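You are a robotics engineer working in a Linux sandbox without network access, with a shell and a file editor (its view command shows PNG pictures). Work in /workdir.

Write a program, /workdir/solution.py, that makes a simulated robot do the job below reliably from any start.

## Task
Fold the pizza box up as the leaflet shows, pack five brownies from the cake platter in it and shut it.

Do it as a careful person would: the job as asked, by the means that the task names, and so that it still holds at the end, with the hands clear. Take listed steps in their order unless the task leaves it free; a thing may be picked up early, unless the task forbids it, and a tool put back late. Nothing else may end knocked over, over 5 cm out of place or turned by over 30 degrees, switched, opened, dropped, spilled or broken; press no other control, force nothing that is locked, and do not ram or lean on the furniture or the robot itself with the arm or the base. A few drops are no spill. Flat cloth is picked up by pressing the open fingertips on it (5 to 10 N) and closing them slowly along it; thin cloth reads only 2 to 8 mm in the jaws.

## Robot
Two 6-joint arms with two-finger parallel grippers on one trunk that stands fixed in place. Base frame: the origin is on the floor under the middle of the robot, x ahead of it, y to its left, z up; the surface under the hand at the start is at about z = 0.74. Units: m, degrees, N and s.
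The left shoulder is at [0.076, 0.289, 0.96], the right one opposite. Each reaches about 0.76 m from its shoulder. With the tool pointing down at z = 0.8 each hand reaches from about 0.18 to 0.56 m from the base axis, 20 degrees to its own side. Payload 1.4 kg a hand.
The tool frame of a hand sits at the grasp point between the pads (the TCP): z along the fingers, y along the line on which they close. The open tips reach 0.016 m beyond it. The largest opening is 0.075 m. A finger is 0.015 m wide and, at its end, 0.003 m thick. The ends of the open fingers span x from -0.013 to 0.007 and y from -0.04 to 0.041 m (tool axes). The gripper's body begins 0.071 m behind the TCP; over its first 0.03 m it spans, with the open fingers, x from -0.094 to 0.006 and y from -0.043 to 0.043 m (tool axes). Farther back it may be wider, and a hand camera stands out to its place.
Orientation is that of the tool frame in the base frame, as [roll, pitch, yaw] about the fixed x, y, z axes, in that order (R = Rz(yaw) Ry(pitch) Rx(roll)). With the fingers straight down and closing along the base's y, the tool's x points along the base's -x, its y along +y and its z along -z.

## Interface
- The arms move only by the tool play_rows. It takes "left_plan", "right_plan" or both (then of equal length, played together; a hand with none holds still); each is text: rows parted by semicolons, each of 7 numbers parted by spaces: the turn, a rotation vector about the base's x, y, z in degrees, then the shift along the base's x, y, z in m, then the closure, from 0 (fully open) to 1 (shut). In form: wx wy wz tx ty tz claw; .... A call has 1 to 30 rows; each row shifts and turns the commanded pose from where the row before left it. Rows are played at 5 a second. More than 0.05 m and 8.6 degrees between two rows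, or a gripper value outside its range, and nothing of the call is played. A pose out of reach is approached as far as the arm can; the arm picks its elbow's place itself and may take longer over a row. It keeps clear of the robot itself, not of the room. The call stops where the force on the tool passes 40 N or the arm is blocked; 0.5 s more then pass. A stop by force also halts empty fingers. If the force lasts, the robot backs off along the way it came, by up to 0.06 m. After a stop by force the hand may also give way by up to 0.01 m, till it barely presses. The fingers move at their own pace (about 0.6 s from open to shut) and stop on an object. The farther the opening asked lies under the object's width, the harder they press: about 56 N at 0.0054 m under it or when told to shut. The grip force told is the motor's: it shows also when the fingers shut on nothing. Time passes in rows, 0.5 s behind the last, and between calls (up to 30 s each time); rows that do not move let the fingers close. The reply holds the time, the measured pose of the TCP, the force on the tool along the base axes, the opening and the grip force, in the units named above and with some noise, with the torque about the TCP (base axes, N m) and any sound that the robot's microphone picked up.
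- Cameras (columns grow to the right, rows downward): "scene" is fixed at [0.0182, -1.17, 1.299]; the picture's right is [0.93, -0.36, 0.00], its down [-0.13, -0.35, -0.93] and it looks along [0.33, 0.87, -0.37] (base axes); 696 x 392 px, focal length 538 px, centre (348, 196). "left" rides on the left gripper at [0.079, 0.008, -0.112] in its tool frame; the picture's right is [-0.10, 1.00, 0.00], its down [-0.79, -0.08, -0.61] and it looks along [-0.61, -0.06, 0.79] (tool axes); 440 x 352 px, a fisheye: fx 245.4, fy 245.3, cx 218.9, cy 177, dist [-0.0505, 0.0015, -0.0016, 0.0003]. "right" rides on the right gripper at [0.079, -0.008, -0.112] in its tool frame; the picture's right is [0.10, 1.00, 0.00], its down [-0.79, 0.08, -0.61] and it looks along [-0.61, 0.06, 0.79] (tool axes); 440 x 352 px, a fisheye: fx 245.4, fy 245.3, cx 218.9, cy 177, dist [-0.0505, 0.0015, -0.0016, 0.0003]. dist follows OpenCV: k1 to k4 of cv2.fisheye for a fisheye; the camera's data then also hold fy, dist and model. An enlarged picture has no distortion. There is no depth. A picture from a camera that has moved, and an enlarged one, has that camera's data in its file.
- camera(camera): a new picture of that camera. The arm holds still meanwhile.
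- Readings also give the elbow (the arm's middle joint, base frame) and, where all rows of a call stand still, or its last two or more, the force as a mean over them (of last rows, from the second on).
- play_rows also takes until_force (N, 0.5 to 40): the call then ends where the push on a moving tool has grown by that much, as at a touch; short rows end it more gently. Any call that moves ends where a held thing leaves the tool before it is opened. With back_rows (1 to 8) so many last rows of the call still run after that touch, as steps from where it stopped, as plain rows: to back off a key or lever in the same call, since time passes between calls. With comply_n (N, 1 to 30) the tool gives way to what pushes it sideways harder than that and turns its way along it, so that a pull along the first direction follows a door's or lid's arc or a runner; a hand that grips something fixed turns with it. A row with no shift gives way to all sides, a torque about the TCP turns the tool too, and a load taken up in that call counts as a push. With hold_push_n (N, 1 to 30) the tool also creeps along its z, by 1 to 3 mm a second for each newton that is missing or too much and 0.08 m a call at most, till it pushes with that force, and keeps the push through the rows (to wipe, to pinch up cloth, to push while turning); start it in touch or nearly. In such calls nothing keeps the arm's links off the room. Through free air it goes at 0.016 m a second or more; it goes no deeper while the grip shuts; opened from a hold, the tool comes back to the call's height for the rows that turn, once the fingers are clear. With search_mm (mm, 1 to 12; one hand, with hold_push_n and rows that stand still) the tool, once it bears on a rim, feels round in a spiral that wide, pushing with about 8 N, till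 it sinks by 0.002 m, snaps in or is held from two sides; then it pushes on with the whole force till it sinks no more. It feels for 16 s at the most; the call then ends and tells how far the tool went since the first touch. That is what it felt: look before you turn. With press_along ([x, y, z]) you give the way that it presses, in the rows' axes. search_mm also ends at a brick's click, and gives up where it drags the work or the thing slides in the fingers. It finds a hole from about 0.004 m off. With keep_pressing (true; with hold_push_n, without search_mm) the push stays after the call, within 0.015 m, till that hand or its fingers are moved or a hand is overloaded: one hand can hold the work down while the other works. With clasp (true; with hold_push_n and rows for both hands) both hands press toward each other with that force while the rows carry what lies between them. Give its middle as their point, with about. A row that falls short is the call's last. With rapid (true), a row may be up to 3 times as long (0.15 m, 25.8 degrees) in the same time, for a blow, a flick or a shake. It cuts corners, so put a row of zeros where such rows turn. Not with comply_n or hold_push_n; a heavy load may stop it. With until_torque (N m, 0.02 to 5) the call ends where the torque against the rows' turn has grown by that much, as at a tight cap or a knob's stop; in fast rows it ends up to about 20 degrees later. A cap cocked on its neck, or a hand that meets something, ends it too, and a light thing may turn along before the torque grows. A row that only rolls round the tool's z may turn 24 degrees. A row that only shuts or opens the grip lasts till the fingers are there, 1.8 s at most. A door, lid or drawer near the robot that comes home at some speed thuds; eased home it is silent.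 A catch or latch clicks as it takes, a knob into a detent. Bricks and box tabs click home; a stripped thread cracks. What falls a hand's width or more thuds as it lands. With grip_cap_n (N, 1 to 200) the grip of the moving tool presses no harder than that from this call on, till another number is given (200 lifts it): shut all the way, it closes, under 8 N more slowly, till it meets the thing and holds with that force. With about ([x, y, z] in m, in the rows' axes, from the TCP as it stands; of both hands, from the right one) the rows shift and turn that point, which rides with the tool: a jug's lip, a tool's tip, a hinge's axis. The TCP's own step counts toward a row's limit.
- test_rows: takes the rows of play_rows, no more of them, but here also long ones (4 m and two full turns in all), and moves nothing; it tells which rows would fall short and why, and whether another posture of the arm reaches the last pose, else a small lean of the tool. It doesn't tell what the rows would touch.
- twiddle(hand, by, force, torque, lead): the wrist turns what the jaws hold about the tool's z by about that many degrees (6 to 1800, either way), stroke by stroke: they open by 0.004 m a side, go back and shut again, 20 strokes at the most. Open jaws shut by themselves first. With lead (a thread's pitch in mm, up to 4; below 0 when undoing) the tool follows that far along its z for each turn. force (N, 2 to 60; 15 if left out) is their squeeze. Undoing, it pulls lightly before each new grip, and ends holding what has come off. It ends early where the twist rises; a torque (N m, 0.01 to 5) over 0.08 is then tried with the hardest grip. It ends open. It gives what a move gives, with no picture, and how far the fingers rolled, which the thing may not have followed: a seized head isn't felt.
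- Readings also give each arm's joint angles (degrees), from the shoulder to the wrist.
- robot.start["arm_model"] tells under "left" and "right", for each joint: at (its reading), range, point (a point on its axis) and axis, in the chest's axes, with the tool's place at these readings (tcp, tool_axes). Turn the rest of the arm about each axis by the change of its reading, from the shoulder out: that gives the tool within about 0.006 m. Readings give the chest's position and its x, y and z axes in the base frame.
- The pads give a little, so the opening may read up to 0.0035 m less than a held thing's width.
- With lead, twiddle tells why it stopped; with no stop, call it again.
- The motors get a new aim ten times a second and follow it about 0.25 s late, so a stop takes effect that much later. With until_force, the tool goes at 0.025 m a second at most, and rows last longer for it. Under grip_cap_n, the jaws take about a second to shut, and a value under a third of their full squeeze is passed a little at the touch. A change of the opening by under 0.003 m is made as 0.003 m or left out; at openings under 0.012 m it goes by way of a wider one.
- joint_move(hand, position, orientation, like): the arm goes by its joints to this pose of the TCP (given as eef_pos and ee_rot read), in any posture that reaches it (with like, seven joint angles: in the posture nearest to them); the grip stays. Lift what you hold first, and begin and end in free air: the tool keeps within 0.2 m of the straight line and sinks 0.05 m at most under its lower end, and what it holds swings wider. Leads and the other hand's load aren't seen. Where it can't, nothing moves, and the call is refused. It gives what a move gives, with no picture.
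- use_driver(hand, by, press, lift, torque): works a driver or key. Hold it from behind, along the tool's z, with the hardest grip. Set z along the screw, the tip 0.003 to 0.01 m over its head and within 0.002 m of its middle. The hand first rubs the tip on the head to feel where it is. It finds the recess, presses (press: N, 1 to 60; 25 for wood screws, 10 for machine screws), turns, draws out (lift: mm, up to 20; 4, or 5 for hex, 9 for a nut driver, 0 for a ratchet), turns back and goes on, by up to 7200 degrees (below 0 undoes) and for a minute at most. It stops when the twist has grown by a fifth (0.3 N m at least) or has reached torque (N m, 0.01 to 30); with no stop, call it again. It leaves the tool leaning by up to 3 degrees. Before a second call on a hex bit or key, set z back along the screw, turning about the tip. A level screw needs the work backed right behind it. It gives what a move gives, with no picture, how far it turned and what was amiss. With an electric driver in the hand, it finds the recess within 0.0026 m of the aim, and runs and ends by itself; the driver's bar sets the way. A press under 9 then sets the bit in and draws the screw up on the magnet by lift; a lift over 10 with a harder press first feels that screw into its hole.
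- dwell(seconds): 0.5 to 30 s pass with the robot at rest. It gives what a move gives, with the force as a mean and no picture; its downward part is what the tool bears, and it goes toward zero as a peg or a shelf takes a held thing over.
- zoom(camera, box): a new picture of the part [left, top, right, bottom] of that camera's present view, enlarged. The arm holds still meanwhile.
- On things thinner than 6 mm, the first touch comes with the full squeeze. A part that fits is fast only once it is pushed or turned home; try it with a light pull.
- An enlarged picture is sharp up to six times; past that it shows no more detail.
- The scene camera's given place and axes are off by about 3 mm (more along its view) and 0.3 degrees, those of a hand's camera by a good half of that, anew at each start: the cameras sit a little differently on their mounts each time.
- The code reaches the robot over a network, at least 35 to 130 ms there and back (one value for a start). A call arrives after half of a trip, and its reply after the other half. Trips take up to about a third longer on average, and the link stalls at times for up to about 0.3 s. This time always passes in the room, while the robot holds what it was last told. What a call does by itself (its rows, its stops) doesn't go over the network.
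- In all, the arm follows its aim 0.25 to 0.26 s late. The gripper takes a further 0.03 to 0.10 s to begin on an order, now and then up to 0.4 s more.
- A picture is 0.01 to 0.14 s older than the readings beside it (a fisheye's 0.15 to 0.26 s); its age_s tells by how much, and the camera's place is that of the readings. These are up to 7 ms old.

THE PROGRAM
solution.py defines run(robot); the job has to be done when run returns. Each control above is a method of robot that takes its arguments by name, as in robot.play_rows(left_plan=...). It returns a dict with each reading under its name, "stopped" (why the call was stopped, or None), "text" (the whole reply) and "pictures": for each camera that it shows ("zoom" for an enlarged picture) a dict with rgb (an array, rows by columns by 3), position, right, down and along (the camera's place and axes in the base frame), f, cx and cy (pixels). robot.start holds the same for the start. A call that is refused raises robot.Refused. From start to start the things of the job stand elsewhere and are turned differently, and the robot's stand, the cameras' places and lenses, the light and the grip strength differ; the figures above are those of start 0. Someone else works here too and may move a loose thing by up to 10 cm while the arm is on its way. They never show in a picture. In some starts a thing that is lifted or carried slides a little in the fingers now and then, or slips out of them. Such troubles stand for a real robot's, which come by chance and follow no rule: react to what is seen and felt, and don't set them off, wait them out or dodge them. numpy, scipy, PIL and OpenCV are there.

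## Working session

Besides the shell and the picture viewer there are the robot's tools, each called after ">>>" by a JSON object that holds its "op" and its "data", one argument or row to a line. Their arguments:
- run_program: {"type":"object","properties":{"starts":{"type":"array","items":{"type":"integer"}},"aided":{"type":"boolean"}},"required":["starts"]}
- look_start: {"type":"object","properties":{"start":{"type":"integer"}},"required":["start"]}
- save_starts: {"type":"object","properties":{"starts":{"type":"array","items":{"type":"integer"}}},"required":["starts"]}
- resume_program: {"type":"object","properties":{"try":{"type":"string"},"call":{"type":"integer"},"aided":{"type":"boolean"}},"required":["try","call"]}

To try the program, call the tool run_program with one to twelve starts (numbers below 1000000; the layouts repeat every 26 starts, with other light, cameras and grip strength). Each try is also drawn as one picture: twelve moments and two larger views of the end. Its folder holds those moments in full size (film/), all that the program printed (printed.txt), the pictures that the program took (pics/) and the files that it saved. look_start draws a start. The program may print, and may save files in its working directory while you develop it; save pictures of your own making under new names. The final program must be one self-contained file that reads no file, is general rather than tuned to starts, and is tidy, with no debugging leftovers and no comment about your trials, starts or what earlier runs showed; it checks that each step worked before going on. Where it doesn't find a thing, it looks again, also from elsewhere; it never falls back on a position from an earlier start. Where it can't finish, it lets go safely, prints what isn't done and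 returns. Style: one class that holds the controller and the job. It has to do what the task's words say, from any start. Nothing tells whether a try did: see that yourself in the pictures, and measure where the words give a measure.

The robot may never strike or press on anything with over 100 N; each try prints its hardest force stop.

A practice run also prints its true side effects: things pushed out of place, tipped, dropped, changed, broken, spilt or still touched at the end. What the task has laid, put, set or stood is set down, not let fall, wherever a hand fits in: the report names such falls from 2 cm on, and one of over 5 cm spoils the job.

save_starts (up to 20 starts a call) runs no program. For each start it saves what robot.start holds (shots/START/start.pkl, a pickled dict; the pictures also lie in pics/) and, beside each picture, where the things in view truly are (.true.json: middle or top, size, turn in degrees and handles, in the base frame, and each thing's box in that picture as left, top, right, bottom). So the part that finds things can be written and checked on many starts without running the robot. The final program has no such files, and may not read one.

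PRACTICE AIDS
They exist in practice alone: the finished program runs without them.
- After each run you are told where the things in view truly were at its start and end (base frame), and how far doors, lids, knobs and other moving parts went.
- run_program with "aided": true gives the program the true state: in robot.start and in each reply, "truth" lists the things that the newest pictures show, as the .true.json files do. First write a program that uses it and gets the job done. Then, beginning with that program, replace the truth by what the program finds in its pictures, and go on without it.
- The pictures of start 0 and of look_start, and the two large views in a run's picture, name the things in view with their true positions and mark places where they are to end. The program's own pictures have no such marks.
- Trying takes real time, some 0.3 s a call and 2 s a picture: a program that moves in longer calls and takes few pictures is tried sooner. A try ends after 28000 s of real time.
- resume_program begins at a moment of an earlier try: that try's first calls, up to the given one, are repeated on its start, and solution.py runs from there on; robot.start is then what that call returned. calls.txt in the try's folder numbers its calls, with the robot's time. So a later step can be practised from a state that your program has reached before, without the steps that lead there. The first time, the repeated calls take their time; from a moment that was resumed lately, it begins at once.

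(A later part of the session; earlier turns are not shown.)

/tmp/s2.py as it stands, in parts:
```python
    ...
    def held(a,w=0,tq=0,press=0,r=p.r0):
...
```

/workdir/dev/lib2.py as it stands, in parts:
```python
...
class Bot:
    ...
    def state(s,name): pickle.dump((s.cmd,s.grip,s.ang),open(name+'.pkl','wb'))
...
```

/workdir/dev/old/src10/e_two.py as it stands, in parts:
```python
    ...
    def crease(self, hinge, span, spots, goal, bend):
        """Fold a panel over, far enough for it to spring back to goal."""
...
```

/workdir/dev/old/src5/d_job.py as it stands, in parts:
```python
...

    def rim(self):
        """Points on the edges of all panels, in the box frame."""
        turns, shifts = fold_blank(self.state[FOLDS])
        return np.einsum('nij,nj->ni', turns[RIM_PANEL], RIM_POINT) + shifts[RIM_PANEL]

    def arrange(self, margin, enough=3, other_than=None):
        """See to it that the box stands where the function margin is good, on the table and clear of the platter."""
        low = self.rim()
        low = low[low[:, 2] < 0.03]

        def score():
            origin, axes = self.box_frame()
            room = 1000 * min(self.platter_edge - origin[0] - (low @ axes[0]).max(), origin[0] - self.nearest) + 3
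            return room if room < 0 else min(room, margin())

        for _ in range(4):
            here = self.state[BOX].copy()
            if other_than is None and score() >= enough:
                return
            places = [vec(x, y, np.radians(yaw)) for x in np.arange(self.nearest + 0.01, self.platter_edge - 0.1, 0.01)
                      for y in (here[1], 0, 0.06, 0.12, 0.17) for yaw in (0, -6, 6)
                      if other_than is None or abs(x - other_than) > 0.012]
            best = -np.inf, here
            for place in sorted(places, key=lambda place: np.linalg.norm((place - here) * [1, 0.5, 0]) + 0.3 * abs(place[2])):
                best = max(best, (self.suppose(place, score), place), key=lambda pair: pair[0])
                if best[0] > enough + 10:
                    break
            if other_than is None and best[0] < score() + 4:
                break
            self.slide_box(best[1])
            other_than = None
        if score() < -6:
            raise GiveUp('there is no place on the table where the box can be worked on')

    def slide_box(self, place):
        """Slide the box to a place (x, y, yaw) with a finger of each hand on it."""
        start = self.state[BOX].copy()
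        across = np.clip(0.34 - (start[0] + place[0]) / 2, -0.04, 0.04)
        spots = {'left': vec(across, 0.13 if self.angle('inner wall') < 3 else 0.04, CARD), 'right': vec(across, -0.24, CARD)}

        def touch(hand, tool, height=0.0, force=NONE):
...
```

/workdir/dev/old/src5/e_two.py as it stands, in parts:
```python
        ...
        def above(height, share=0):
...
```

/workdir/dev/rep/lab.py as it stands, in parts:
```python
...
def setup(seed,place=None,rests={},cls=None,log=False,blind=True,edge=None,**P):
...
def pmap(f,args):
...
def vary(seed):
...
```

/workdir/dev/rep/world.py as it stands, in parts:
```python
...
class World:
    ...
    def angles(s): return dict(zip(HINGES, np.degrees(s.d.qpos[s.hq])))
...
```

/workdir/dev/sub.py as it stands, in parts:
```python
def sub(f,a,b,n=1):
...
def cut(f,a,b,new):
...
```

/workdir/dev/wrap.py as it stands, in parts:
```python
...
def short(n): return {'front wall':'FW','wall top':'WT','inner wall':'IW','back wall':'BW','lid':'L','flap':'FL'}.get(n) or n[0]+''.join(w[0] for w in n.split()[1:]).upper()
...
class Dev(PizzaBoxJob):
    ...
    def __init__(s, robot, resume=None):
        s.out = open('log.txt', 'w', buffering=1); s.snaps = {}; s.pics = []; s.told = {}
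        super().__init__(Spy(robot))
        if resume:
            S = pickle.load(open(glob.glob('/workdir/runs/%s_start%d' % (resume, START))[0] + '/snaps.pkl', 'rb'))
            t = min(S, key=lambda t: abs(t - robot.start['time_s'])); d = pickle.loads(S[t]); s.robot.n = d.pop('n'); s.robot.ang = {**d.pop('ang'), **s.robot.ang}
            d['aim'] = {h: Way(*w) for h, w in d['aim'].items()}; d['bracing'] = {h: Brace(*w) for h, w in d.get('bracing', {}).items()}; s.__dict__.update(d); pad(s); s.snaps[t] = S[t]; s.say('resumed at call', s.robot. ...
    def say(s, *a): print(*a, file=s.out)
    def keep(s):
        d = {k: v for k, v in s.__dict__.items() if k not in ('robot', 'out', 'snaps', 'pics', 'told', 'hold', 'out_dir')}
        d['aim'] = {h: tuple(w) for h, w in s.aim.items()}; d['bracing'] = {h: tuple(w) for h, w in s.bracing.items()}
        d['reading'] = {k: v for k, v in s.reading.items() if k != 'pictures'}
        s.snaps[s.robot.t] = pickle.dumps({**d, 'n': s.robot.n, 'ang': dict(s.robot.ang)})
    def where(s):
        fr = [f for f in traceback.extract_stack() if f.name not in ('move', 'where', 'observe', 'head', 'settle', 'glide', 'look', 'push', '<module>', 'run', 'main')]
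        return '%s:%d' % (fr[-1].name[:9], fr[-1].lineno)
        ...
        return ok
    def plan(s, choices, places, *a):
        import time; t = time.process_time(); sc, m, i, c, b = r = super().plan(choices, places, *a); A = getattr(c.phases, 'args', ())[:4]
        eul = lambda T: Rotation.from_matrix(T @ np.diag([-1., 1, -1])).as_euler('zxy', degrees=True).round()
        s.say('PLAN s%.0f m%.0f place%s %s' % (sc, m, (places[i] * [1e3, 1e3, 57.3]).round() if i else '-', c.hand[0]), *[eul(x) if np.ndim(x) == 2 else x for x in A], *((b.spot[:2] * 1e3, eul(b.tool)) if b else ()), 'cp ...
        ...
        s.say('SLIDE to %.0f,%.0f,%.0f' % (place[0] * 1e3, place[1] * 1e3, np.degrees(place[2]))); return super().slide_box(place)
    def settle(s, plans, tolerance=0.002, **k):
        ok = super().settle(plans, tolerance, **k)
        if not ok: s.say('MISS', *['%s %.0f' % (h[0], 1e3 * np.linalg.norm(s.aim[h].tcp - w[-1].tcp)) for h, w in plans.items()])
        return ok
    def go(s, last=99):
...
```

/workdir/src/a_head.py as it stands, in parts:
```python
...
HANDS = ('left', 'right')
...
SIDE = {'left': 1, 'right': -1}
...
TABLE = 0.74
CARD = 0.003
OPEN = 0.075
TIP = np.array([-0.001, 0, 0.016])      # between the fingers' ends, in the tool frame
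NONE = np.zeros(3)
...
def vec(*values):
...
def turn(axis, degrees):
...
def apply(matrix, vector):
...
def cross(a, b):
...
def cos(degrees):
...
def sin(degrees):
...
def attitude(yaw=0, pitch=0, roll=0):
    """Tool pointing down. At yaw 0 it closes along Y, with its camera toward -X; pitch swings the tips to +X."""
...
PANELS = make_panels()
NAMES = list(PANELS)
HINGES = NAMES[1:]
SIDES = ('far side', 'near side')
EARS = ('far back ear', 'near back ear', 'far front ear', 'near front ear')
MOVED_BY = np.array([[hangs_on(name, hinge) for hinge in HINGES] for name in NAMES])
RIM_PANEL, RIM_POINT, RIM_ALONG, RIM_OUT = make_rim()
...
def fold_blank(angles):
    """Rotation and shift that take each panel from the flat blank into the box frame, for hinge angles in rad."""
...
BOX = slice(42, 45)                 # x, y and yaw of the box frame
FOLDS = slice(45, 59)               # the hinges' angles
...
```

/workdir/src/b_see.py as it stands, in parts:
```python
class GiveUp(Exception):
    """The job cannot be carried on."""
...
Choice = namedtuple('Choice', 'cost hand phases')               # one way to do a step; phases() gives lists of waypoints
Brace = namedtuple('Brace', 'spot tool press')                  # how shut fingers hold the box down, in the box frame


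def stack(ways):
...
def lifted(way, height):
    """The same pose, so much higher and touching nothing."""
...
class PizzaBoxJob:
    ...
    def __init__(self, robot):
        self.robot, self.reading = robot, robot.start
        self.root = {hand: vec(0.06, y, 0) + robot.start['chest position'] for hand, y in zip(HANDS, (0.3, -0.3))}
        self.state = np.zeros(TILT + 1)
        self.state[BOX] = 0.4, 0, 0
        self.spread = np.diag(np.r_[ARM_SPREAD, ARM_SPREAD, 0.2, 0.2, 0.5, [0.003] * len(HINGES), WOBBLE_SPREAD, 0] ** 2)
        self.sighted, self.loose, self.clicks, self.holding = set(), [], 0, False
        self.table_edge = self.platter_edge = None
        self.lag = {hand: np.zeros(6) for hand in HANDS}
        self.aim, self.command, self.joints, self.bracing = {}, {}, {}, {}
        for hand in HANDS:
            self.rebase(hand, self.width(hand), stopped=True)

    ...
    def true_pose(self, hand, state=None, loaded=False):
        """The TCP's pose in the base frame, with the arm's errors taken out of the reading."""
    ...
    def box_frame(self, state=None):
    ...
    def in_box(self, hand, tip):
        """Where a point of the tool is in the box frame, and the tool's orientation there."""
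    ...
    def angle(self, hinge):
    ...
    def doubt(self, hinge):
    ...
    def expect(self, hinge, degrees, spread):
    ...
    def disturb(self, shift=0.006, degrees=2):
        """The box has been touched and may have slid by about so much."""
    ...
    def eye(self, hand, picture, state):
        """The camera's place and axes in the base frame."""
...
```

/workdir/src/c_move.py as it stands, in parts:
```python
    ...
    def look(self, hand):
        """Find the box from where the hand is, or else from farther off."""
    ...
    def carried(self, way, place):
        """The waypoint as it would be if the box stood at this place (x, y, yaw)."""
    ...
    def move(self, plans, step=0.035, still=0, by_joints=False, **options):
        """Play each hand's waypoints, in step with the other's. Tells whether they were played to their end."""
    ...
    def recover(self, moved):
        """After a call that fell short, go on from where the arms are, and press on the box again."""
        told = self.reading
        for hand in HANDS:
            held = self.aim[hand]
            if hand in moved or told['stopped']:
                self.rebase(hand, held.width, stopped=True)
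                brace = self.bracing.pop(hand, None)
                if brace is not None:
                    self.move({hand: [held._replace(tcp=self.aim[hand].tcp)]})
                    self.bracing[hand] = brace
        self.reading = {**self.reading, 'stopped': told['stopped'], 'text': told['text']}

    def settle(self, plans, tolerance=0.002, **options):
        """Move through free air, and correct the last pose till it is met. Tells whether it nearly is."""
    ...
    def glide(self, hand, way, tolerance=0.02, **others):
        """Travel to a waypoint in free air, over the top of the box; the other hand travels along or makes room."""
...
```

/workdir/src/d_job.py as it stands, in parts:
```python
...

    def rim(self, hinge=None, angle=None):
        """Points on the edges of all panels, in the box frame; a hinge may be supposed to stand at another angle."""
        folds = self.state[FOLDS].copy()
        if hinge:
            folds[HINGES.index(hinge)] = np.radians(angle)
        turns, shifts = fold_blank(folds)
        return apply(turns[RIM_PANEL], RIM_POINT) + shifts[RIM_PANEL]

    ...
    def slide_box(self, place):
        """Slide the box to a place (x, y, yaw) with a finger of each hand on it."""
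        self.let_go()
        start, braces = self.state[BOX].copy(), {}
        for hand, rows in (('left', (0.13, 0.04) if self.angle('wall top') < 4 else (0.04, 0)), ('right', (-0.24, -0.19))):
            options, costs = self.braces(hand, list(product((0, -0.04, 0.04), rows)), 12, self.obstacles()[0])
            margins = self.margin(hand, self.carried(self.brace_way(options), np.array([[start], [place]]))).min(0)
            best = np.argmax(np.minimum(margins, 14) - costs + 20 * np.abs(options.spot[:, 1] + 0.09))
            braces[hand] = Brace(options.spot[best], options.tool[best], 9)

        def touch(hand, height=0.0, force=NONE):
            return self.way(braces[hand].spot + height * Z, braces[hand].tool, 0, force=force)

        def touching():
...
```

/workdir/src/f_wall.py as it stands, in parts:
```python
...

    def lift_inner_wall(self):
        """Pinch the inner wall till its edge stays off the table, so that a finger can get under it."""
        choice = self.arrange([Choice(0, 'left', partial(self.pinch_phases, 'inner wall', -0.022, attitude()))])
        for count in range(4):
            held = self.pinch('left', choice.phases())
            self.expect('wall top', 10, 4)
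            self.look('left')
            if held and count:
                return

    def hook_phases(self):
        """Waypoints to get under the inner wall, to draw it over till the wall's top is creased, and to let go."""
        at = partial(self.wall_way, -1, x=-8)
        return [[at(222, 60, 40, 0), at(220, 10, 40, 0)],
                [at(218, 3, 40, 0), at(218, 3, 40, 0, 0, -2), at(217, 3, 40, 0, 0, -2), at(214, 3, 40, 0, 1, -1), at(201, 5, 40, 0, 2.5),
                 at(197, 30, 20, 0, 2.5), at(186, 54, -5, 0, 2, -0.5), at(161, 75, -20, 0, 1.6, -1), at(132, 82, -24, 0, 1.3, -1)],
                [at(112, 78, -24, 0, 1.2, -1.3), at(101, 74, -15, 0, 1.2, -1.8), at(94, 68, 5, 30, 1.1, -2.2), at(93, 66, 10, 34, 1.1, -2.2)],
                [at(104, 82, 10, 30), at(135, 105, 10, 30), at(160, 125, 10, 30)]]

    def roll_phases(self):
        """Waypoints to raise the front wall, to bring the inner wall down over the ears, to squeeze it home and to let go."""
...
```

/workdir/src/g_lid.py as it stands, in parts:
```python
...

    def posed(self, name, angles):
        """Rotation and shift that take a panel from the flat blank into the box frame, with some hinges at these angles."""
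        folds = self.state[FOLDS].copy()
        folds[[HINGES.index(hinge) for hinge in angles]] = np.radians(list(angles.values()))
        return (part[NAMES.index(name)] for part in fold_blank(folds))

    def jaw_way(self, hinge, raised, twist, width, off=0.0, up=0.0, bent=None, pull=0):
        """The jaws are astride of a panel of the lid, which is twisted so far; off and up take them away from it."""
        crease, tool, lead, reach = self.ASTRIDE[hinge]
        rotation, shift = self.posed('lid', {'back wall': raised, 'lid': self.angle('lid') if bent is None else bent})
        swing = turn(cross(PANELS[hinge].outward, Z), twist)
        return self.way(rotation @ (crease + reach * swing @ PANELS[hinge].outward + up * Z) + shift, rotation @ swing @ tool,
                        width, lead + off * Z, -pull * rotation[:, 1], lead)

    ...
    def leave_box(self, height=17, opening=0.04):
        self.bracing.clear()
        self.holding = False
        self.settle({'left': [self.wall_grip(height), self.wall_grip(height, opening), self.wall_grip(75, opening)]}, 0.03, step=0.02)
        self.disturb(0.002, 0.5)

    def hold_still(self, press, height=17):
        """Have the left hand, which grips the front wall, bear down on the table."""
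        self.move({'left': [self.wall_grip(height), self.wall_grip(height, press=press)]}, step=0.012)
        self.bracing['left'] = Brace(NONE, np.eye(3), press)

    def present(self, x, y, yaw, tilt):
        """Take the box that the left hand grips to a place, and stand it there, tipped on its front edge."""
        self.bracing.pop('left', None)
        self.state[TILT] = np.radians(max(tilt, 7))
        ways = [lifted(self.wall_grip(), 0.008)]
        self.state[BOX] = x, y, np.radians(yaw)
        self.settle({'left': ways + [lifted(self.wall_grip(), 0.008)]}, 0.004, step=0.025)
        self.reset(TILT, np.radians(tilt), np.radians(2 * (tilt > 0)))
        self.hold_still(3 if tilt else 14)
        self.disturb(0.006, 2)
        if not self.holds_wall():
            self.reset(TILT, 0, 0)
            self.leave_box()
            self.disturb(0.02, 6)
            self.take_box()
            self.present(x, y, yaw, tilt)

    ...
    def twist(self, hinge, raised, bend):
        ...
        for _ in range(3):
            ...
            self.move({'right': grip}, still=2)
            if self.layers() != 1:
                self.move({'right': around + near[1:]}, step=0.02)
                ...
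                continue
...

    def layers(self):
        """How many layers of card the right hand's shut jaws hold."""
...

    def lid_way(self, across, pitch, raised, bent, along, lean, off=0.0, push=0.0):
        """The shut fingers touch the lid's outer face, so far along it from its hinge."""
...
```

```bash
cd /workdir; grep -n "SLIDE" -B9 -A14 runs/054_start1/log.txt | sed -n 1,26p | cut -c1-230; grep -h PLAN -A1 runs/054_start{0,4,8,9,20}/log.txt | grep -v SLIDE | grep "PLAN s[0-9-]* m[0-9-]* place- l \[" | cut -c1-100 | head -20
```

```text
67-#57 t110 brace:932  SEE r ok 0.95 134  est 267,11,-32.6 fS~23(22)±2
68-#58 t112 sweep:1045  |r 114,-78,18 w74.8 g0 F-0,-0,1 
69-#59 t113 sweep:1045  |r 114,-78,19 w74.8 g0 F-0,-1,0 
70-#60 t118 sweep:1046 fBE=-17 fS=143 fFE=-17 |r 42,-73,17 w74.8 g0 F3,-0,28 |l -60,48,5 w0.0 g42 F-0,-0,26 
71-#61 t120 sweep:1047 fBE=-3 fS=76 fFE=-3 |r 80,-73,40 w74.8 g0 F-1,2,1 |l -60,49,4 w0.0 g43 F0,1,25 
72-#62 t121 sweep:1048  |r 80,-77,108 w74.8 g0 F1,1,-1 
73-#63 t121 fold_side:1073  SEE r ok 0.89 92  est 267,12,-32.7 fS~74(76)±1 fFE~-10(-3)±10 fBE~-1(-3)±1
74-PLAN s-77 m-25 place- l near side 0.075 [90.  0.  0.] 6 [20.  0.] [0. 0. 0.] cpu0.9
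75-PLAN s-7 m16 place[375.   0.  -7.] l near side 0.075 [-90.   0.   0.] 6 [-20. -85.] [ 0. 30.  0.] cpu5.9
76:SLIDE to 375,0,-7
77-#64 t131 let_go:940  |l -60,44,103 w0.0 g43 F0,1,0 
78-#65 t133 slide_box:967  |l 4,133,32 w0.0 g42 F0,-0,-0 |r 42,-185,33 w0.0 g43 F-1,-1,1 
79-#66 t134 slide_box:968  |l -6,128,2 w0.0 g43 F-0,1,8 |r 36,-197,6 w0.0 g43 F-0,-1,9  right hand out of reach, approached as far as the arm can: row 4 (row 4: the arm would meet the robot's body; short by 0.005 m and 1.0 degrees
80-#67 t135 slide_box:978  |l -56,119,3 w0.0 g43 F-1,-2,7 |r -161,-195,5 w0.0 g43 F0,-1,9  right hand out of reach, approached as far as the arm can: row 1 (row 1: the arm would meet the robot's body; short by 0.026 m and 4.0 degr
81-#68 t136 slide_box:983  |l -56,120,3 w0.0 g42 F-3,0,3 |r -161,-195,6 w0.0 g43 F-0,0,9  right hand out of reach, approached as far as the arm can: row 1 (row 1: the arm would meet the robot's body; short by 0.034 m and 5.0 degre
82-#69 t137 slide_box:983 B277,13,-32.0  |l -47,121,3 w0.0 g43 F-2,-0,3 |r -161,-195,6 w0.0 g43 F-1,-0,8  right hand out of reach, approached as far as the arm can: row 1 (row 1: the arm would meet the robot's body; short by 0.033
83-#70 t138 slide_box:985  |l -46,119,2 w0.0 g43 F0,-1,3 |r -162,-195,6 w0.0 g43 F1,-1,6  right hand out of reach, approached as far as the arm can: row 3 (row 3: the arm would meet the robot's body; short by 0.001 m and 4.0 degre
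84-#71 t140 slide_box:985 B278,15,-32.0  |l -41,125,106 w75.1 g0 F-0,0,-2 |r -154,-189,111 w75.1 g0 F-0,-1,-0 
85-#72 t140 slide_box:989  SEE l ok 0.85 95 anew est 267,15,-32.6 fS~74(76)±2 fFE~-5(-3)±2 fBE~-1(-3)±1
86-#73 t140 slide_box:989  SEE r ok 0.62 84  est 268,14,-32.5 fS~75(76)±1 fFE~-5(-3)±2 fBE~-1(-3)±1
87-PLAN s-79 m-26 place- l near side 0.075 [90.  0.  0.] 6 [-20.   0.] [0. 0. 0.] cpu1.0
88-PLAN s-11 m16 place[375.   0.  -7.] l near side 0.075 [-90.   0.   0.] 6 [-20. -85.] [ 0. 30.  0.] cpu5.7
89:SLIDE to 375,0,-7
90-#74 t149 slide_box:967  |l -0,132,31 w0.0 g43 F-0,1,0 |r 39,-186,31 w0.0 g43 F-0,1,1 
91-#75 t150 slide_box:968  |l -5,129,3 w0.0 g42 F0,0,9 |r 39,-194,5 w0.0 g44 F-0,-0,7  right hand out of reach, approached as far as the arm can: row 4 (row 4: the arm would meet the robot's body; short by 0.005 m and 1.0 degrees)
92-#76 t151 slide_box:978  |l -58,122,3 w0.0 g43 F-3,-0,7 |r -158,-192,5 w0.0 g43 F-2,-2,10  right hand out of reach, approached as far as the arm can: row 1 (row 1: the arm would meet the robot's body; short by 0.03 m and 5.0 deg
PLAN s13 m15 place- l [  0. -70.] [-45.   0.   0.] cpu0.1
PLAN s13 m16 place- l [  0. -70.] [-45.   0.   0.] cpu0.0
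PLAN s13 m17 place- l [  0. -70.] [-45.   0.   0.] cpu0.0
PLAN s14 m15 place- l [-30. -50.] [0. 0. 0.] cpu0.0
PLAN s14 m16 place- l [-30. -70.] [0. 0. 0.] cpu0.0
PLAN s14 m14 place- l [-30. -50.] [0. 0. 0.] cpu0.0
PLAN s14 m16 place- l [-30. -70.] [0. 0. 0.] cpu0.0
PLAN s14 m16 place- l [-30. -70.] [0. 0. 0.] cpu0.0
PLAN s14 m16 place- l [-30. -70.] [0. 0. 0.] cpu0.0
PLAN s14 m16 place- l [-30. -70.] [0. 0. 0.] cpu0.0
PLAN s10 m16 place- l [-30. -85.] [0. 0. 0.] cpu0.1
PLAN s14 m17 place- l [-30. -85.] [0. 0. 0.] cpu0.0
PLAN s14 m17 place- l [-30. -85.] [0. 0. 0.] cpu0.0
PLAN s14 m18 place- l [-30. -85.] [0. 0. 0.] cpu0.1
PLAN s14 m16 place- l [-30. -70.] [0. 0. 0.] cpu0.0
PLAN s14 m16 place- l [-30. -70.] [0. 0. 0.] cpu0.0
PLAN s14 m15 place- l [-30. -70.] [0. 0. 0.] cpu0.0
PLAN s14 m15 place- l [-30. -70.] [0. 0. 0.] cpu0.0
PLAN s10 m16 place- l [-30. -85.] [0. 0. 0.] cpu0.1
PLAN s14 m19 place- l [-30. -85.] [0. 0. 0.] cpu0.0
```

```bash
cd /workdir; mkdir -p dev/old/src13; cp src/*.py dev/old/src13/; python3 - <<'EOF'
s=open('/workdir/src/d_job.py').read()
head=s[:s.index("    def rim(self, hinge=None")]
open('/workdir/src/d_job.py','w').write(head+'''    def rim(self):
        """Points on the edges of all panels, in the box frame."""
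        turns, shifts = fold_blank(self.state[FOLDS])
        return apply(turns[RIM_PANEL], RIM_POINT) + shifts[RIM_PANEL]

    def obstacles(self):
        return self.rim()[self.rim()[:, 2] > 0.008][::2]

    def room(self, places):
        """How many mm the box would have to spare at these places, toward the platter and the table's edge."""
        rim, (x, _, yaw) = self.rim()[::2], places.T
        far = (np.outer(np.cos(yaw), rim[:, 0]) - np.outer(np.sin(yaw), rim[:, 1]) - 0.008 * (rim[:, 2] > 0.012)).max(1)
        return 1000 * np.minimum(self.platter_edge - far - x + 0.004, x + np.minimum(0.1 * np.sin(yaw), 0) - self.table_edge - 0.035)

    def over_table(self, way):
        """How many mm the fingers keep off the platter and, where they are down on the table, off its edge."""
        x, _, z = np.moveaxis(way.tcp + TIP[2] * way.tool[..., 2] - TABLE * Z, -1, 0)
        half = (np.asarray(way.width) / 2 + 0.005) * np.abs(way.tool[..., 0, 1])
        return 1000 * np.minimum(self.platter_edge - x - half + 0.5 * np.maximum(z - 0.03, 0), x - half - self.table_edge + (z > 0.008))

    def reach(self, hand, ways, places):
        """The least margin of a hand's waypoints, were the box at each of the places."""
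        there = self.carried(stack(ways), places[:, None])
        return np.minimum(self.margin(hand, there), self.over_table(there)).min(1)

    def places(self, turning=True):
        """Where the box is and where else it might stand, with the effort of getting it there."""
        here = self.state[BOX]
        places = np.array([here, *product(np.arange(self.platter_edge - 0.12, self.table_edge + 0.04, -0.012), np.arange(-0.1, 0.21, 0.05),
                                          np.radians(range(-21, 22, 7)) if turning else here[2:])])
        places = places[(self.room(places) > 0) | np.all(places == here, 1)]
        return places, np.abs(places - here) @ [30, 15, 5] + np.abs(places - [0, 0.06, 0]) @ [0, 10, 5] + 2 * np.any(places != here, 1)

    def plan(self, choices, places=None, effort=0):
        """The best of the choices, where the box is or else at one of the places: its score, itself and the place."""
        places, best = self.state[None, BOX].copy() if places is None else places, (-np.inf,)
        for choice in sorted(choices, key=lambda choice: choice.cost):
            if 12 - choice.cost - np.min(effort) > best[0]:
                phases = choice.phases()
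                margin = self.reach(choice.hand, phases[0][:1] + [way for phase in phases for way in phase[::-5]], places)
                scores = np.minimum(np.minimum(margin, 12), 3 * margin) - choice.cost - effort
                best = max(best, (scores.max(), choice, places[scores.argmax()]), key=lambda entry: entry[0])
        return best

    def arrange(self, choices):
        """Pick one of the choices, move the box to where that is in reach, and look at it from over the work."""
        for attempt in range(5):
            score, choice, place = self.plan(choices)
            if score < -3 * attempt:
                self.let_go()
                self.make_way(choices)
                continue
            self.glide(choice.hand, choice.phases()[0][0])
            self.look(choice.hand)
            if np.linalg.norm((self.state[BOX] - place) * [1, 1, 0.2]) < 0.025:
                return choice
        raise GiveUp('the box cannot be brought to where it can be worked on')

    def make_way(self, choices):
        """Move the box to where one of the choices is in reach: by a side that is up, or else with a finger on it."""
        handles = [side for side in SIDES if self.angle(side) > 40]
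        target = self.plan(choices, *self.places(bool(handles)))[2]
        movers = ([choice for side in handles for choice in self.side_choices(self.grip_phases, side)] if handles else
                  [Choice(0.1 * pitch + 20 * np.hypot(*spot), hand, partial(self.drag_phases, vec(*spot, CARD), turn(X, -SIDE[hand] * pitch) @ attitude(pitch=pitch)))
                   for hand, spot, pitch in product(HANDS, product((0, -0.05, 0.05), (0, -0.06, 0.06)), (0, 12, 24))])
        mover = self.plan([choice._replace(cost=choice.cost + self.strain(choice.hand, choice.phases()[1][-1], target[None])[0])
                           for choice in movers])[1]
        self.glide(mover.hand, mover.phases()[0][0])
        self.look(mover.hand)
        if not handles:
            self.drag(mover, target)
        elif self.grip_side(mover):
            self.take_along(mover.hand, choices)
            self.release(mover.hand)
        self.look(mover.hand)

    def strain(self, hand, way, places):
        """A cost for the places that a hand can barely follow the box to."""
        return 2 * np.maximum(6 - self.reach(hand, [way], places), 0)

    def take_along(self, hand, choices):
        """Slide the box that a hand grips to the best place for one of the choices, and tell which that is."""
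        places, effort = self.places()
        _, choice, place = self.plan(choices, places, effort + self.strain(hand, self.aim[hand], places))
        if np.any(place != self.state[BOX]):
            path = np.linspace(self.state[BOX], place, 4)[1:]
            self.settle({hand: [self.carried(self.aim[hand], stop) for stop in path]}, 0.006, step=0.02)
            self.state[BOX] = place
            self.disturb(0.004, 2)
        return choice

    def release(self, hand):
        """Open the jaws a little and lift them off the standing panel that they grip."""
        way = self.aim[hand]._replace(width=0.03, wrench=np.zeros(6))
        self.settle({hand: [way, way._replace(tcp=way.tcp - 0.04 * way.tool[:, 2]), lifted(way, 0.085)]}, 0.03)
        self.disturb(0.002, 1)

    def drag_phases(self, spot, tool):
        """Waypoints to come over a spot of the box's floor, and to press on it with the shut fingers."""
        at = partial(self.way, tool=tool, width=0)
        return [[at(spot + up * Z) for up in (0.1, 0.02)],
                [at(spot + up * Z) for up in (0.012, 0.006, 0)] + [at(spot, force=-press * Z) for press in (3, 6, 10)]]

    def drag(self, choice, place):
        """Slide the flat blank to a place with a finger on it."""
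        hand, (above, down) = choice.hand, choice.phases()
        self.settle({hand: above}, 0.01)
        self.move({hand: down})
        start, shift = self.true_pose(hand, loaded=True)[0], np.r_[(place - self.state[BOX])[:2], 0]
        pull = 5.5 * shift / (np.linalg.norm(shift) + 0.002) - 10 * Z
        pulling = down[-1]._replace(wrench=np.r_[pull, cross(down[-1].tool @ TIP, pull)])
        self.move({hand: [pulling, pulling._replace(tcp=pulling.tcp + 1.08 * shift)]}, step=0.014, still=2)
        end = pulling._replace(tcp=self.true_pose(hand, loaded=True)[0], wrench=0.5 * down[-1].wrench)
        self.settle({hand: [end, lifted(end, 0.006), lifted(end, 0.11)._replace(width=OPEN)]}, 0.03)
        self.state[BOX][:2] += (end.tcp - start)[:2]
        self.disturb(0.008, 4)

    def brace(self):
        """Hold the box's floor down with the shut fingers of the right hand."""
        way = self.brace_way()
        self.glide('right', lifted(way, 0.02), 0.006)
        self.move({'right': [lifted(way, height) for height in (0.012, 0.006, 0)]
                   + [way._replace(wrench=share * way.wrench) for share in (0.15, 0.35, 0.65, 1)]})
        self.bracing.add('right')
        self.disturb(0.002, 0.5)

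    def brace_way(self):
        return self.way(vec(-0.03, -0.07, CARD), attitude(), 0, force=-18 * Z)

    def let_go(self):
        """Lift the hand that holds the box down, if one does."""
        for hand in self.bracing:
            way = self.aim[hand]._replace(tcp=self.true_pose(hand, loaded=True)[0])
            self.settle({hand: [self.aim[hand]._replace(wrench=0.4 * way.wrench), lifted(way, 0.006), lifted(way, 0.1)]}, 0.03)
            self.disturb(0.002, 0.5)
        self.bracing.clear()
''')
open('/workdir/src/e_two.py','w').write('''
    # ------------------------------------------------------------ lifting a panel off the table

    def pinch_way(self, hinge, along, tool, lean=0.0, width=OPEN, press=0, up=0.0, squeeze=0.0):
        """The jaws are astride of a panel that lies nearly flat, with the inner fingertip on the panel's parent."""
        panel = PANELS[hinge]
        inset = OPEN - 0.0045 - BREADTH[hinge] * cos(self.angle(hinge))
        spot = panel.hinge + along * np.abs(cross(panel.outward, Z)) - inset * panel.outward + (CARD + up) * Z
        return self.way(spot, turn(cross(panel.outward, Z), lean) @ tool, width - squeeze,
                        TIP - np.sign(tool[:, 1] @ panel.outward) * (width / 2 + 0.001) * Y,
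                        -press * (Z + 0.1 * (lean > 3) * panel.outward))

    def pinch_phases(self, hinge, along, tool):
        """Waypoints to come over a flat panel, to press beside its crease, and to come away after leaning over."""
        at = partial(self.pinch_way, hinge, along, tool)
        return [[at(up=0.085), at(up=0.012)], [at(up=up) for up in (0.008, 0.004, 0)] + [at(press=press) for press in (5, 11, 17, 24)],
                [at(35, 0.07, 7)], [at(35, press=3), at(35, up=0.006), at(17, up=0.03), at(up=0.085)]]

    def pinch(self, choice):
        """Lift a panel's edge: catch it with the outer fingertip, and lean the hand over on the inner one."""
        hand, (above, down, ease, away), (hinge, _, tool) = choice.hand, choice.phases(), choice.phases.args
        at, rest, breadth = partial(self.pinch_way, *choice.phases.args), self.angle(hinge), BREADTH[hinge]
        self.settle({hand: above[1:]}, 0.0025)
        self.move({hand: down}, still=1)
        tilt = 0
        if rest < 7:
            tilt = -2.2 - np.degrees(self.in_box(hand, TIP)[1][2, 1]) * np.sign(tool[:, 1] @ PANELS[hinge].outward)
            self.move({hand: [at(tilt, press=24)]}, still=1)
        self.move({hand: [at(tilt, 0.071, 24, squeeze=0.013)]}, still=2, grip_cap_n=7)
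        inset, share = self.width(hand) - breadth * cos(rest), np.arange(1, 9) / 8
        height = np.minimum(breadth * sin(rest) + inset * sin(35 * share), 0.8 * breadth)
        widths = inset * cos(35 * share) + np.sqrt(breadth ** 2 - height ** 2)
        asked = np.maximum(0.058 - 0.014 * share, 0.051) if rest < 7 else widths - 0.004 * (1 + share)
        self.move({hand: [at(lean, width, 24, squeeze=width - goal) for lean, width, goal in zip(35 * share, widths, asked)]},
                  step=0.05, grip_cap_n=4.5 if rest < 7 else 3)
        self.settle({hand: ease + away}, 0.03, grip_cap_n=200)
        self.disturb(0.004, 1.5)
        self.expect(hinge, max(rest, 0) + 12, 12)
        self.look(hand)

    # ------------------------------------------------------------ the sides

    @staticmethod
    def side_choices(phases, side, pitches=(0, 12, 25)):
        """Ways to work on a side: with either hand, somewhere along it, the tool leaning toward the hand's own side."""
        return [Choice(15 * abs(along) + 0.08 * pitch + (yaw == 90 * SIDE[hand]), hand,
                       partial(phases, side, along, turn(X, -SIDE[hand] * pitch) @ attitude(yaw)))
                for hand, along, yaw, pitch in product(HANDS, (0, 0.035, -0.035, 0.07, -0.07), (90, -90), pitches)]

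    def side_way(self, side, along, tool, angle, depth, moment=0):
        """The shut jaws hold a side at an angle, their tips so far from its crease."""
        panel = PANELS[side]
        swing = turn(cross(panel.outward, Z), angle - 90)
        way = self.way(panel.hinge + along * Y + CARD / 2 * Z + depth * swing[:, 2], swing @ tool, 0, force=-2 * Z)
        return way._replace(wrench=way.wrench + np.r_[NONE, moment * self.box_frame()[1] @ cross(panel.outward, Z)])

    def grip_phases(self, side, along, tool):
        """Waypoints to come astride of a side whose edge is off the table, and to shut the jaws, which stands it up."""
        panel, rest = PANELS[side], self.angle(side)
        edge, height = BREADTH[side] * cos(rest) + 0.01, np.clip(BREADTH[side] * sin(rest) - 0.019, 0.004, 0.02)

        def at(share, up=0.0, press=0):
            width = share * min(edge + 0.014, OPEN)
            return self.way(panel.hinge + along * Y + (0.003 + share * (edge - 0.003)) * panel.outward + (height + up) * Z,
                            turn(cross(Z, panel.outward), np.clip(50 - rest, 0, 9)) @ tool, width,
                            TIP + np.sign(tool[:, 1] @ panel.outward) * width / 2 * Y, -press * Z)

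        return [[at(1, 0.09), at(1, 0.04), at(1)], [at(share, press=6) for share in np.linspace(5 / 6, 0, 6)]
                + [self.side_way(side, along, tool, 90, height + 0.006)]]

    def twist_side_phases(self, side, along, tool, depth=0.02):
        """Waypoints to turn a gripped side over till its ears meet the floor, and to stand it up again."""
        at = partial(self.side_way, side, along, tool, depth=depth)
        return [[at(angle, moment=np.interp(angle, (90, 125, 150), (0.1, 0.25, 0.5))) for angle in np.linspace(90, 150, 7)],
                [at(angle) for angle in (130, 110, 90)]]

    def grip_side(self, choice):
        """Take hold of a side and tell whether that worked."""
        hand, (above, shut) = choice.hand, choice.phases()
        self.settle({hand: above[1:2]}, 0.003)
        self.move({hand: above[2:]}, step=0.02, still=1)
        self.move({hand: shut}, still=2, grip_cap_n=200)
        self.disturb(0.006, 2)
        if self.layers(hand) == 1:
            return True
        self.release(hand)
        self.expect(choice.phases.args[0], self.angle(choice.phases.args[0]) + 10, 12)
        return False

    def layers(self, hand):
        """How many layers of card a hand's shut jaws hold."""
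        return np.searchsorted([0.001, 0.0036, 0.009], self.width(hand))

    def twist_side(self, side, then):
        """Grip a side, turn it over so far that it springs back upright, and leave the box ready for what comes then."""
        places, effort = self.places()
        grips = [grip for grip in self.side_choices(self.grip_phases, side) if self.plan([grip])[0] > -8] or self.side_choices(self.grip_phases, side)
        twists = [grip._replace(phases=partial(self.twist_side_phases, *grip.phases.args)) for grip in grips]
        twist = self.plan(twists, places, effort)[1]
        grip = self.arrange([grips[twists.index(twist)]._replace(cost=-8)])
        if self.grip_side(grip):
            self.take_along(grip.hand, [twist])
            over, back = twist.phases(depth=self.in_box(grip.hand, TIP)[0][2] - CARD / 2)
            self.move({grip.hand: over}, still=3)
            self.move({grip.hand: back}, still=1)
            self.expect(side, 80, 4)
            if self.layers(grip.hand) == 1:
                self.take_along(grip.hand, then)
            else:
                self.expect(side, 65, 18)
            self.release(grip.hand)
            for ear in EARS:
                if PANELS[ear].parent == side:
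                    self.expect(ear, -15, 12)
        self.look(grip.hand)

    def fold_sides(self):
        """The side comes first whose edge is best within reach, and that lets the other one be brought there."""
        sides = SIDES[::1 if self.table_edge < 0.205 else -1]
        pinches = [self.side_choices(self.pinch_phases, side, (0,)) for side in sides]
        for side, choices, then in zip(sides, pinches, (pinches[1], self.wall_choices())):
            for _ in range(9):
                if self.angle(side) < 22:
                    self.pinch(self.arrange(choices))
                elif self.angle(side) < 71:
                    self.twist_side(side, then)
            if self.angle(side) < 66:
                raise GiveUp('the %s does not stay up' % side)

    # ------------------------------------------------------------ the ears

    def posed(self, name, angles):
        """Rotation and shift that take a panel from the flat blank into the box frame, with some hinges at these angles."""
        folds = self.state[FOLDS].copy()
        folds[[HINGES.index(hinge) for hinge in angles]] = np.radians(list(angles.values()))
        return (part[NAMES.index(name)] for part in fold_blank(folds))

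    def ear_phases(self, ear, pitch):
        """Waypoints to come astride of an ear from above, to grip it, to turn it in and back, and to let go."""
        panel, rest = PANELS[ear], np.clip(self.angle(ear), -25, 100)
        across, along = np.sign(panel.hinge[:2])

        def at(angle, width=0.0, up=0.0, heading=None, side=90, press=0):
            rotation, shift = self.posed(ear, {ear: angle, panel.parent: side})
            tool = turn(Y, -pitch) @ attitude(across * along * ((angle if heading is None else heading) - 90))
            return self.way(rotation @ (panel.hinge + 0.046 * panel.outward + 0.002 * across * X) + shift + up * Z, tool, width, force=-press * Z)

        around = partial(at, rest, 0.04, heading=max(rest, 5), side=self.angle(panel.parent))
        return [[around(0.09), around(0.045), around()], [at(max(rest, 5))],
                [at(angle, press=2) for angle in np.linspace(max(rest, 5), 165, 9)], [at(angle) for angle in (140, 115, 92)]]

    def fold_ear(self, ear):
        choice = self.arrange([Choice(0.1 * pitch, hand, partial(self.ear_phases, ear, pitch)) for hand, pitch in product(HANDS, (0, 10, 20))])
        hand, (above, grip, over, back) = choice.hand, choice.phases()
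        self.settle({hand: above[1:2]}, 0.003)
        self.move({hand: above[2:]}, step=0.02, still=1)
        self.move({hand: grip}, step=0.02, still=2)
        if self.layers(hand) == 1:
            self.move({hand: over}, still=2)
            self.move({hand: back}, still=1)
        self.expect(ear, *((87, 4.5) if self.layers(hand) == 1 else (40, 30)))
        self.release(hand)
        self.disturb(0.004, 3)
        self.look(hand)

    def fold_ears(self):
        for ear in EARS * 3:
            if self.angle(ear) < 72:
                self.fold_ear(ear)
        if min(map(self.angle, EARS)) < 60:
            raise GiveUp('an ear does not stay folded in')

    def inspect(self, guesses):
        """Look at the whole box from above, and measure the hinges that have a guess (angle, spread) anew."""
        self.let_go()
        self.glide('left', self.way(vec(0, 0.13, 0.15), attitude(-80), OPEN))
        for hinge, guess in guesses.items():
            self.expect(hinge, *guess)
        self.look('left')
        for hinge in guesses:
            if self.doubt(hinge) > 5:
                self.expect(hinge, self.angle(hinge), 4.5)
''')
exec(open('/tmp/sub.py').read())
sub('a_head.py',"MOVED_BY =","BREADTH = {'far side': 0.0516, 'near side': 0.0516, 'wall top': 0.055}      # from a crease to the blank's edge\nMOVED_BY =")
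sub('b_see.py',"Brace = namedtuple('Brace', 'spot tool press')                  # how shut fingers hold the box down, in the box frame\n","")
sub('b_see.py',"self.aim, self.command, self.joints, self.bracing = {}, {}, {}, {}","self.aim, self.command, self.joints, self.bracing = {}, {}, {}, set()")
sub('c_move.py','''                brace = self.bracing.pop(hand, None)
                if brace is not None:
                    self.move({hand: [held._replace(tcp=self.aim[hand].tcp)]})
                    self.bracing[hand] = brace
''','''                if hand in self.bracing and hand not in moved:
                    self.move({hand: [held._replace(tcp=self.aim[hand].tcp)]})
''')
cut('g_lid.py','    def posed(self','    def jaw_way','')
cut('g_lid.py','    def layers(self','    def lid_way','')
s=open('/workdir/src/g_lid.py').read().replace('self.layers()',"self.layers('right')").replace("self.bracing['left'] = Brace(NONE, np.eye(3), press)","self.bracing.add('left')").replace("self.bracing.pop('left', None)","self.bracing.clear()"); open('/workdir/src/g_lid.py','w').write(s)
s=open('/workdir/src/h_pack.py').read().replace('self.obstacles()[0]',"self.obstacles()"); open('/workdir/src/h_pack.py','w').write(s)
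cut('f_wall.py','    def lift_inner_wall','    def hook_phases','''    def wall_choices(self):
        return [Choice(0, 'left', lambda: self.pinch_phases('wall top', -0.022, attitude()) + self.hook_phases() + self.roll_phases())]

    def lift_inner_wall(self):
        """Pinch the inner wall till its edge stays off the table, so that a finger can get under it."""
        for _ in range(5):
            if self.angle('wall top') < 16:
                self.pinch(self.arrange([Choice(0, 'left', partial(self.pinch_phases, 'wall top', -0.022, attitude()))]))

''')
s=open('/workdir/dev/wrap.py').read()
s=s.replace("; d['bracing'] = {h: Brace(*w) for h, w in d.get('bracing', {}).items()}","; d['bracing'] = set(d['bracing'])").replace("; d['bracing'] = {h: tuple(w) for h, w in s.bracing.items()}","")
a=s.index("    def plan(s, choices"); b=s.index("    def settle(s, plans")
s=s[:a]+'''    def plan(s, choices, places=None, *a):
        import time; t = time.process_time(); sc, c, p = r = super().plan(choices, places, *a); A = getattr(c.phases, 'args', ())[:4]
        eul = lambda T: Rotation.from_matrix(T @ np.diag([-1., 1, -1])).as_euler('zxy', degrees=True).round()
        if len(choices) > 1 or places is not None or s.where().startswith('arrange'): s.say('PLAN', s.where(), 's%.0f %s %s' % (sc, (p * [1e3, 1e3, 57.3]).round() if places is not None else '-', c.hand[0]), *[eul(x) if np.ndim(x) == 2 else x for x in A], 'cpu%.1f' % (time.process_time() - t))
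        return r
'''+s[b:]
s=s.replace("'look', 'push',","'look', 'plan',")
open('/workdir/dev/wrap.py','w').write(s)
EOF
dev/mk.sh /tmp/e.py
cat > /tmp/s3.py <<'EOF'
exec(open('/workdir/dev/rep/lab.py').read())
def trial(seed,last=2,log=None,**P):
    j=setup(seed,log=log or '/tmp/rep/x/log%d.txt'%seed,**{**vary(seed),**P}); j.stage=1; p0=j.w.place(); r=''; t=time.process_time()
    try: j.go(last)
    except GiveUp as e: r=str(e)
    L=open(j.out.name).read() if log is None else ''
    return '%d pe%.2f %s>%s t%.0f pinch%d drag%d twist%d %s ev%d %s cpu%.0f'%(seed,j.platter_edge,(p0*[1e3,1e3,1]).round(),(j.w.place()*[1e3,1e3,1]).round(),j.w.t,len(re.findall('pinch:.*SEE',L)),len(re.findall('make_way:.*SEE',L))//2,len(re.findall('twist_sid:.*SEE',L)),' '.join('%s%.0f'%(short(n),a) for n,a in j.w.angles().items() if abs(a)>4),len(j.w.events),r,time.process_time()-t)
EOF
cat > /tmp/t.py <<'EOF'
exec(open('/tmp/s3.py').read())
print(*pmap(trial,range(8)),sep='\n')
EOF
time python3 /tmp/t.py 2>&1 | tail -20
```

```text
stage2 #59 t97; stage2 #63 t99; stage2 #67 t107; stage2 #65 t106; stage2 #50 t79; stage2 #60 t96; stage2 #71 t122; stage2 #65 t106; 0 pe0.58 [427. -40.   3.]>[318.  -5.  11.] t97 pinch0 drag0 twist0 fS82 fFE-36 fBE-37 nS70 ev0  cpu14
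1 pe0.53 [325. -22.  -5.]>[376.  -7. -15.] t79 pinch0 drag0 twist0 fS77 nS82 nFE-29 nBE-30 ev1  cpu10
2 pe0.53 [351. -21.  -7.]>[374.   6. -14.] t96 pinch0 drag0 twist0 fS82 fFE-30 fBE-35 nS75 nBE-9 ev0  cpu15
3 pe0.58 [379. -87. -15.]>[355. -40. -12.] t99 pinch0 drag0 twist0 fS82 fFE-34 fBE-35 nS72 nFE-9 nBE-14 ev1  cpu12
4 pe0.63 [474. 182.  -3.]>[352.  86. -10.] t122 pinch0 drag0 twist0 fS81 fFE-25 fBE-27 nS80 nFE-31 nBE-32 ev1  cpu17
5 pe0.58 [426.  -3.   1.]>[349.  -0.  -0.] t107 pinch0 drag0 twist0 fS82 fFE-33 fBE-33 nS79 nFE-32 nBE-30 ev1  cpu13
6 pe0.48 [ 280. -100.   11.]>[306.  70.   3.] t106 pinch0 drag0 twist0 fS83 fFE-34 fBE-35 nS84 nFE-40 nBE-42 ev3  cpu13
7 pe0.63 [446. 147.   0.]>[350.  91. -19.] t106 pinch0 drag0 twist0 fS83 fFE-37 fBE-38 nS83 nFE-41 nBE-42 ev3  cpu14
real	0m59.188s
user	1m49.362s
sys	0m0.434s
```

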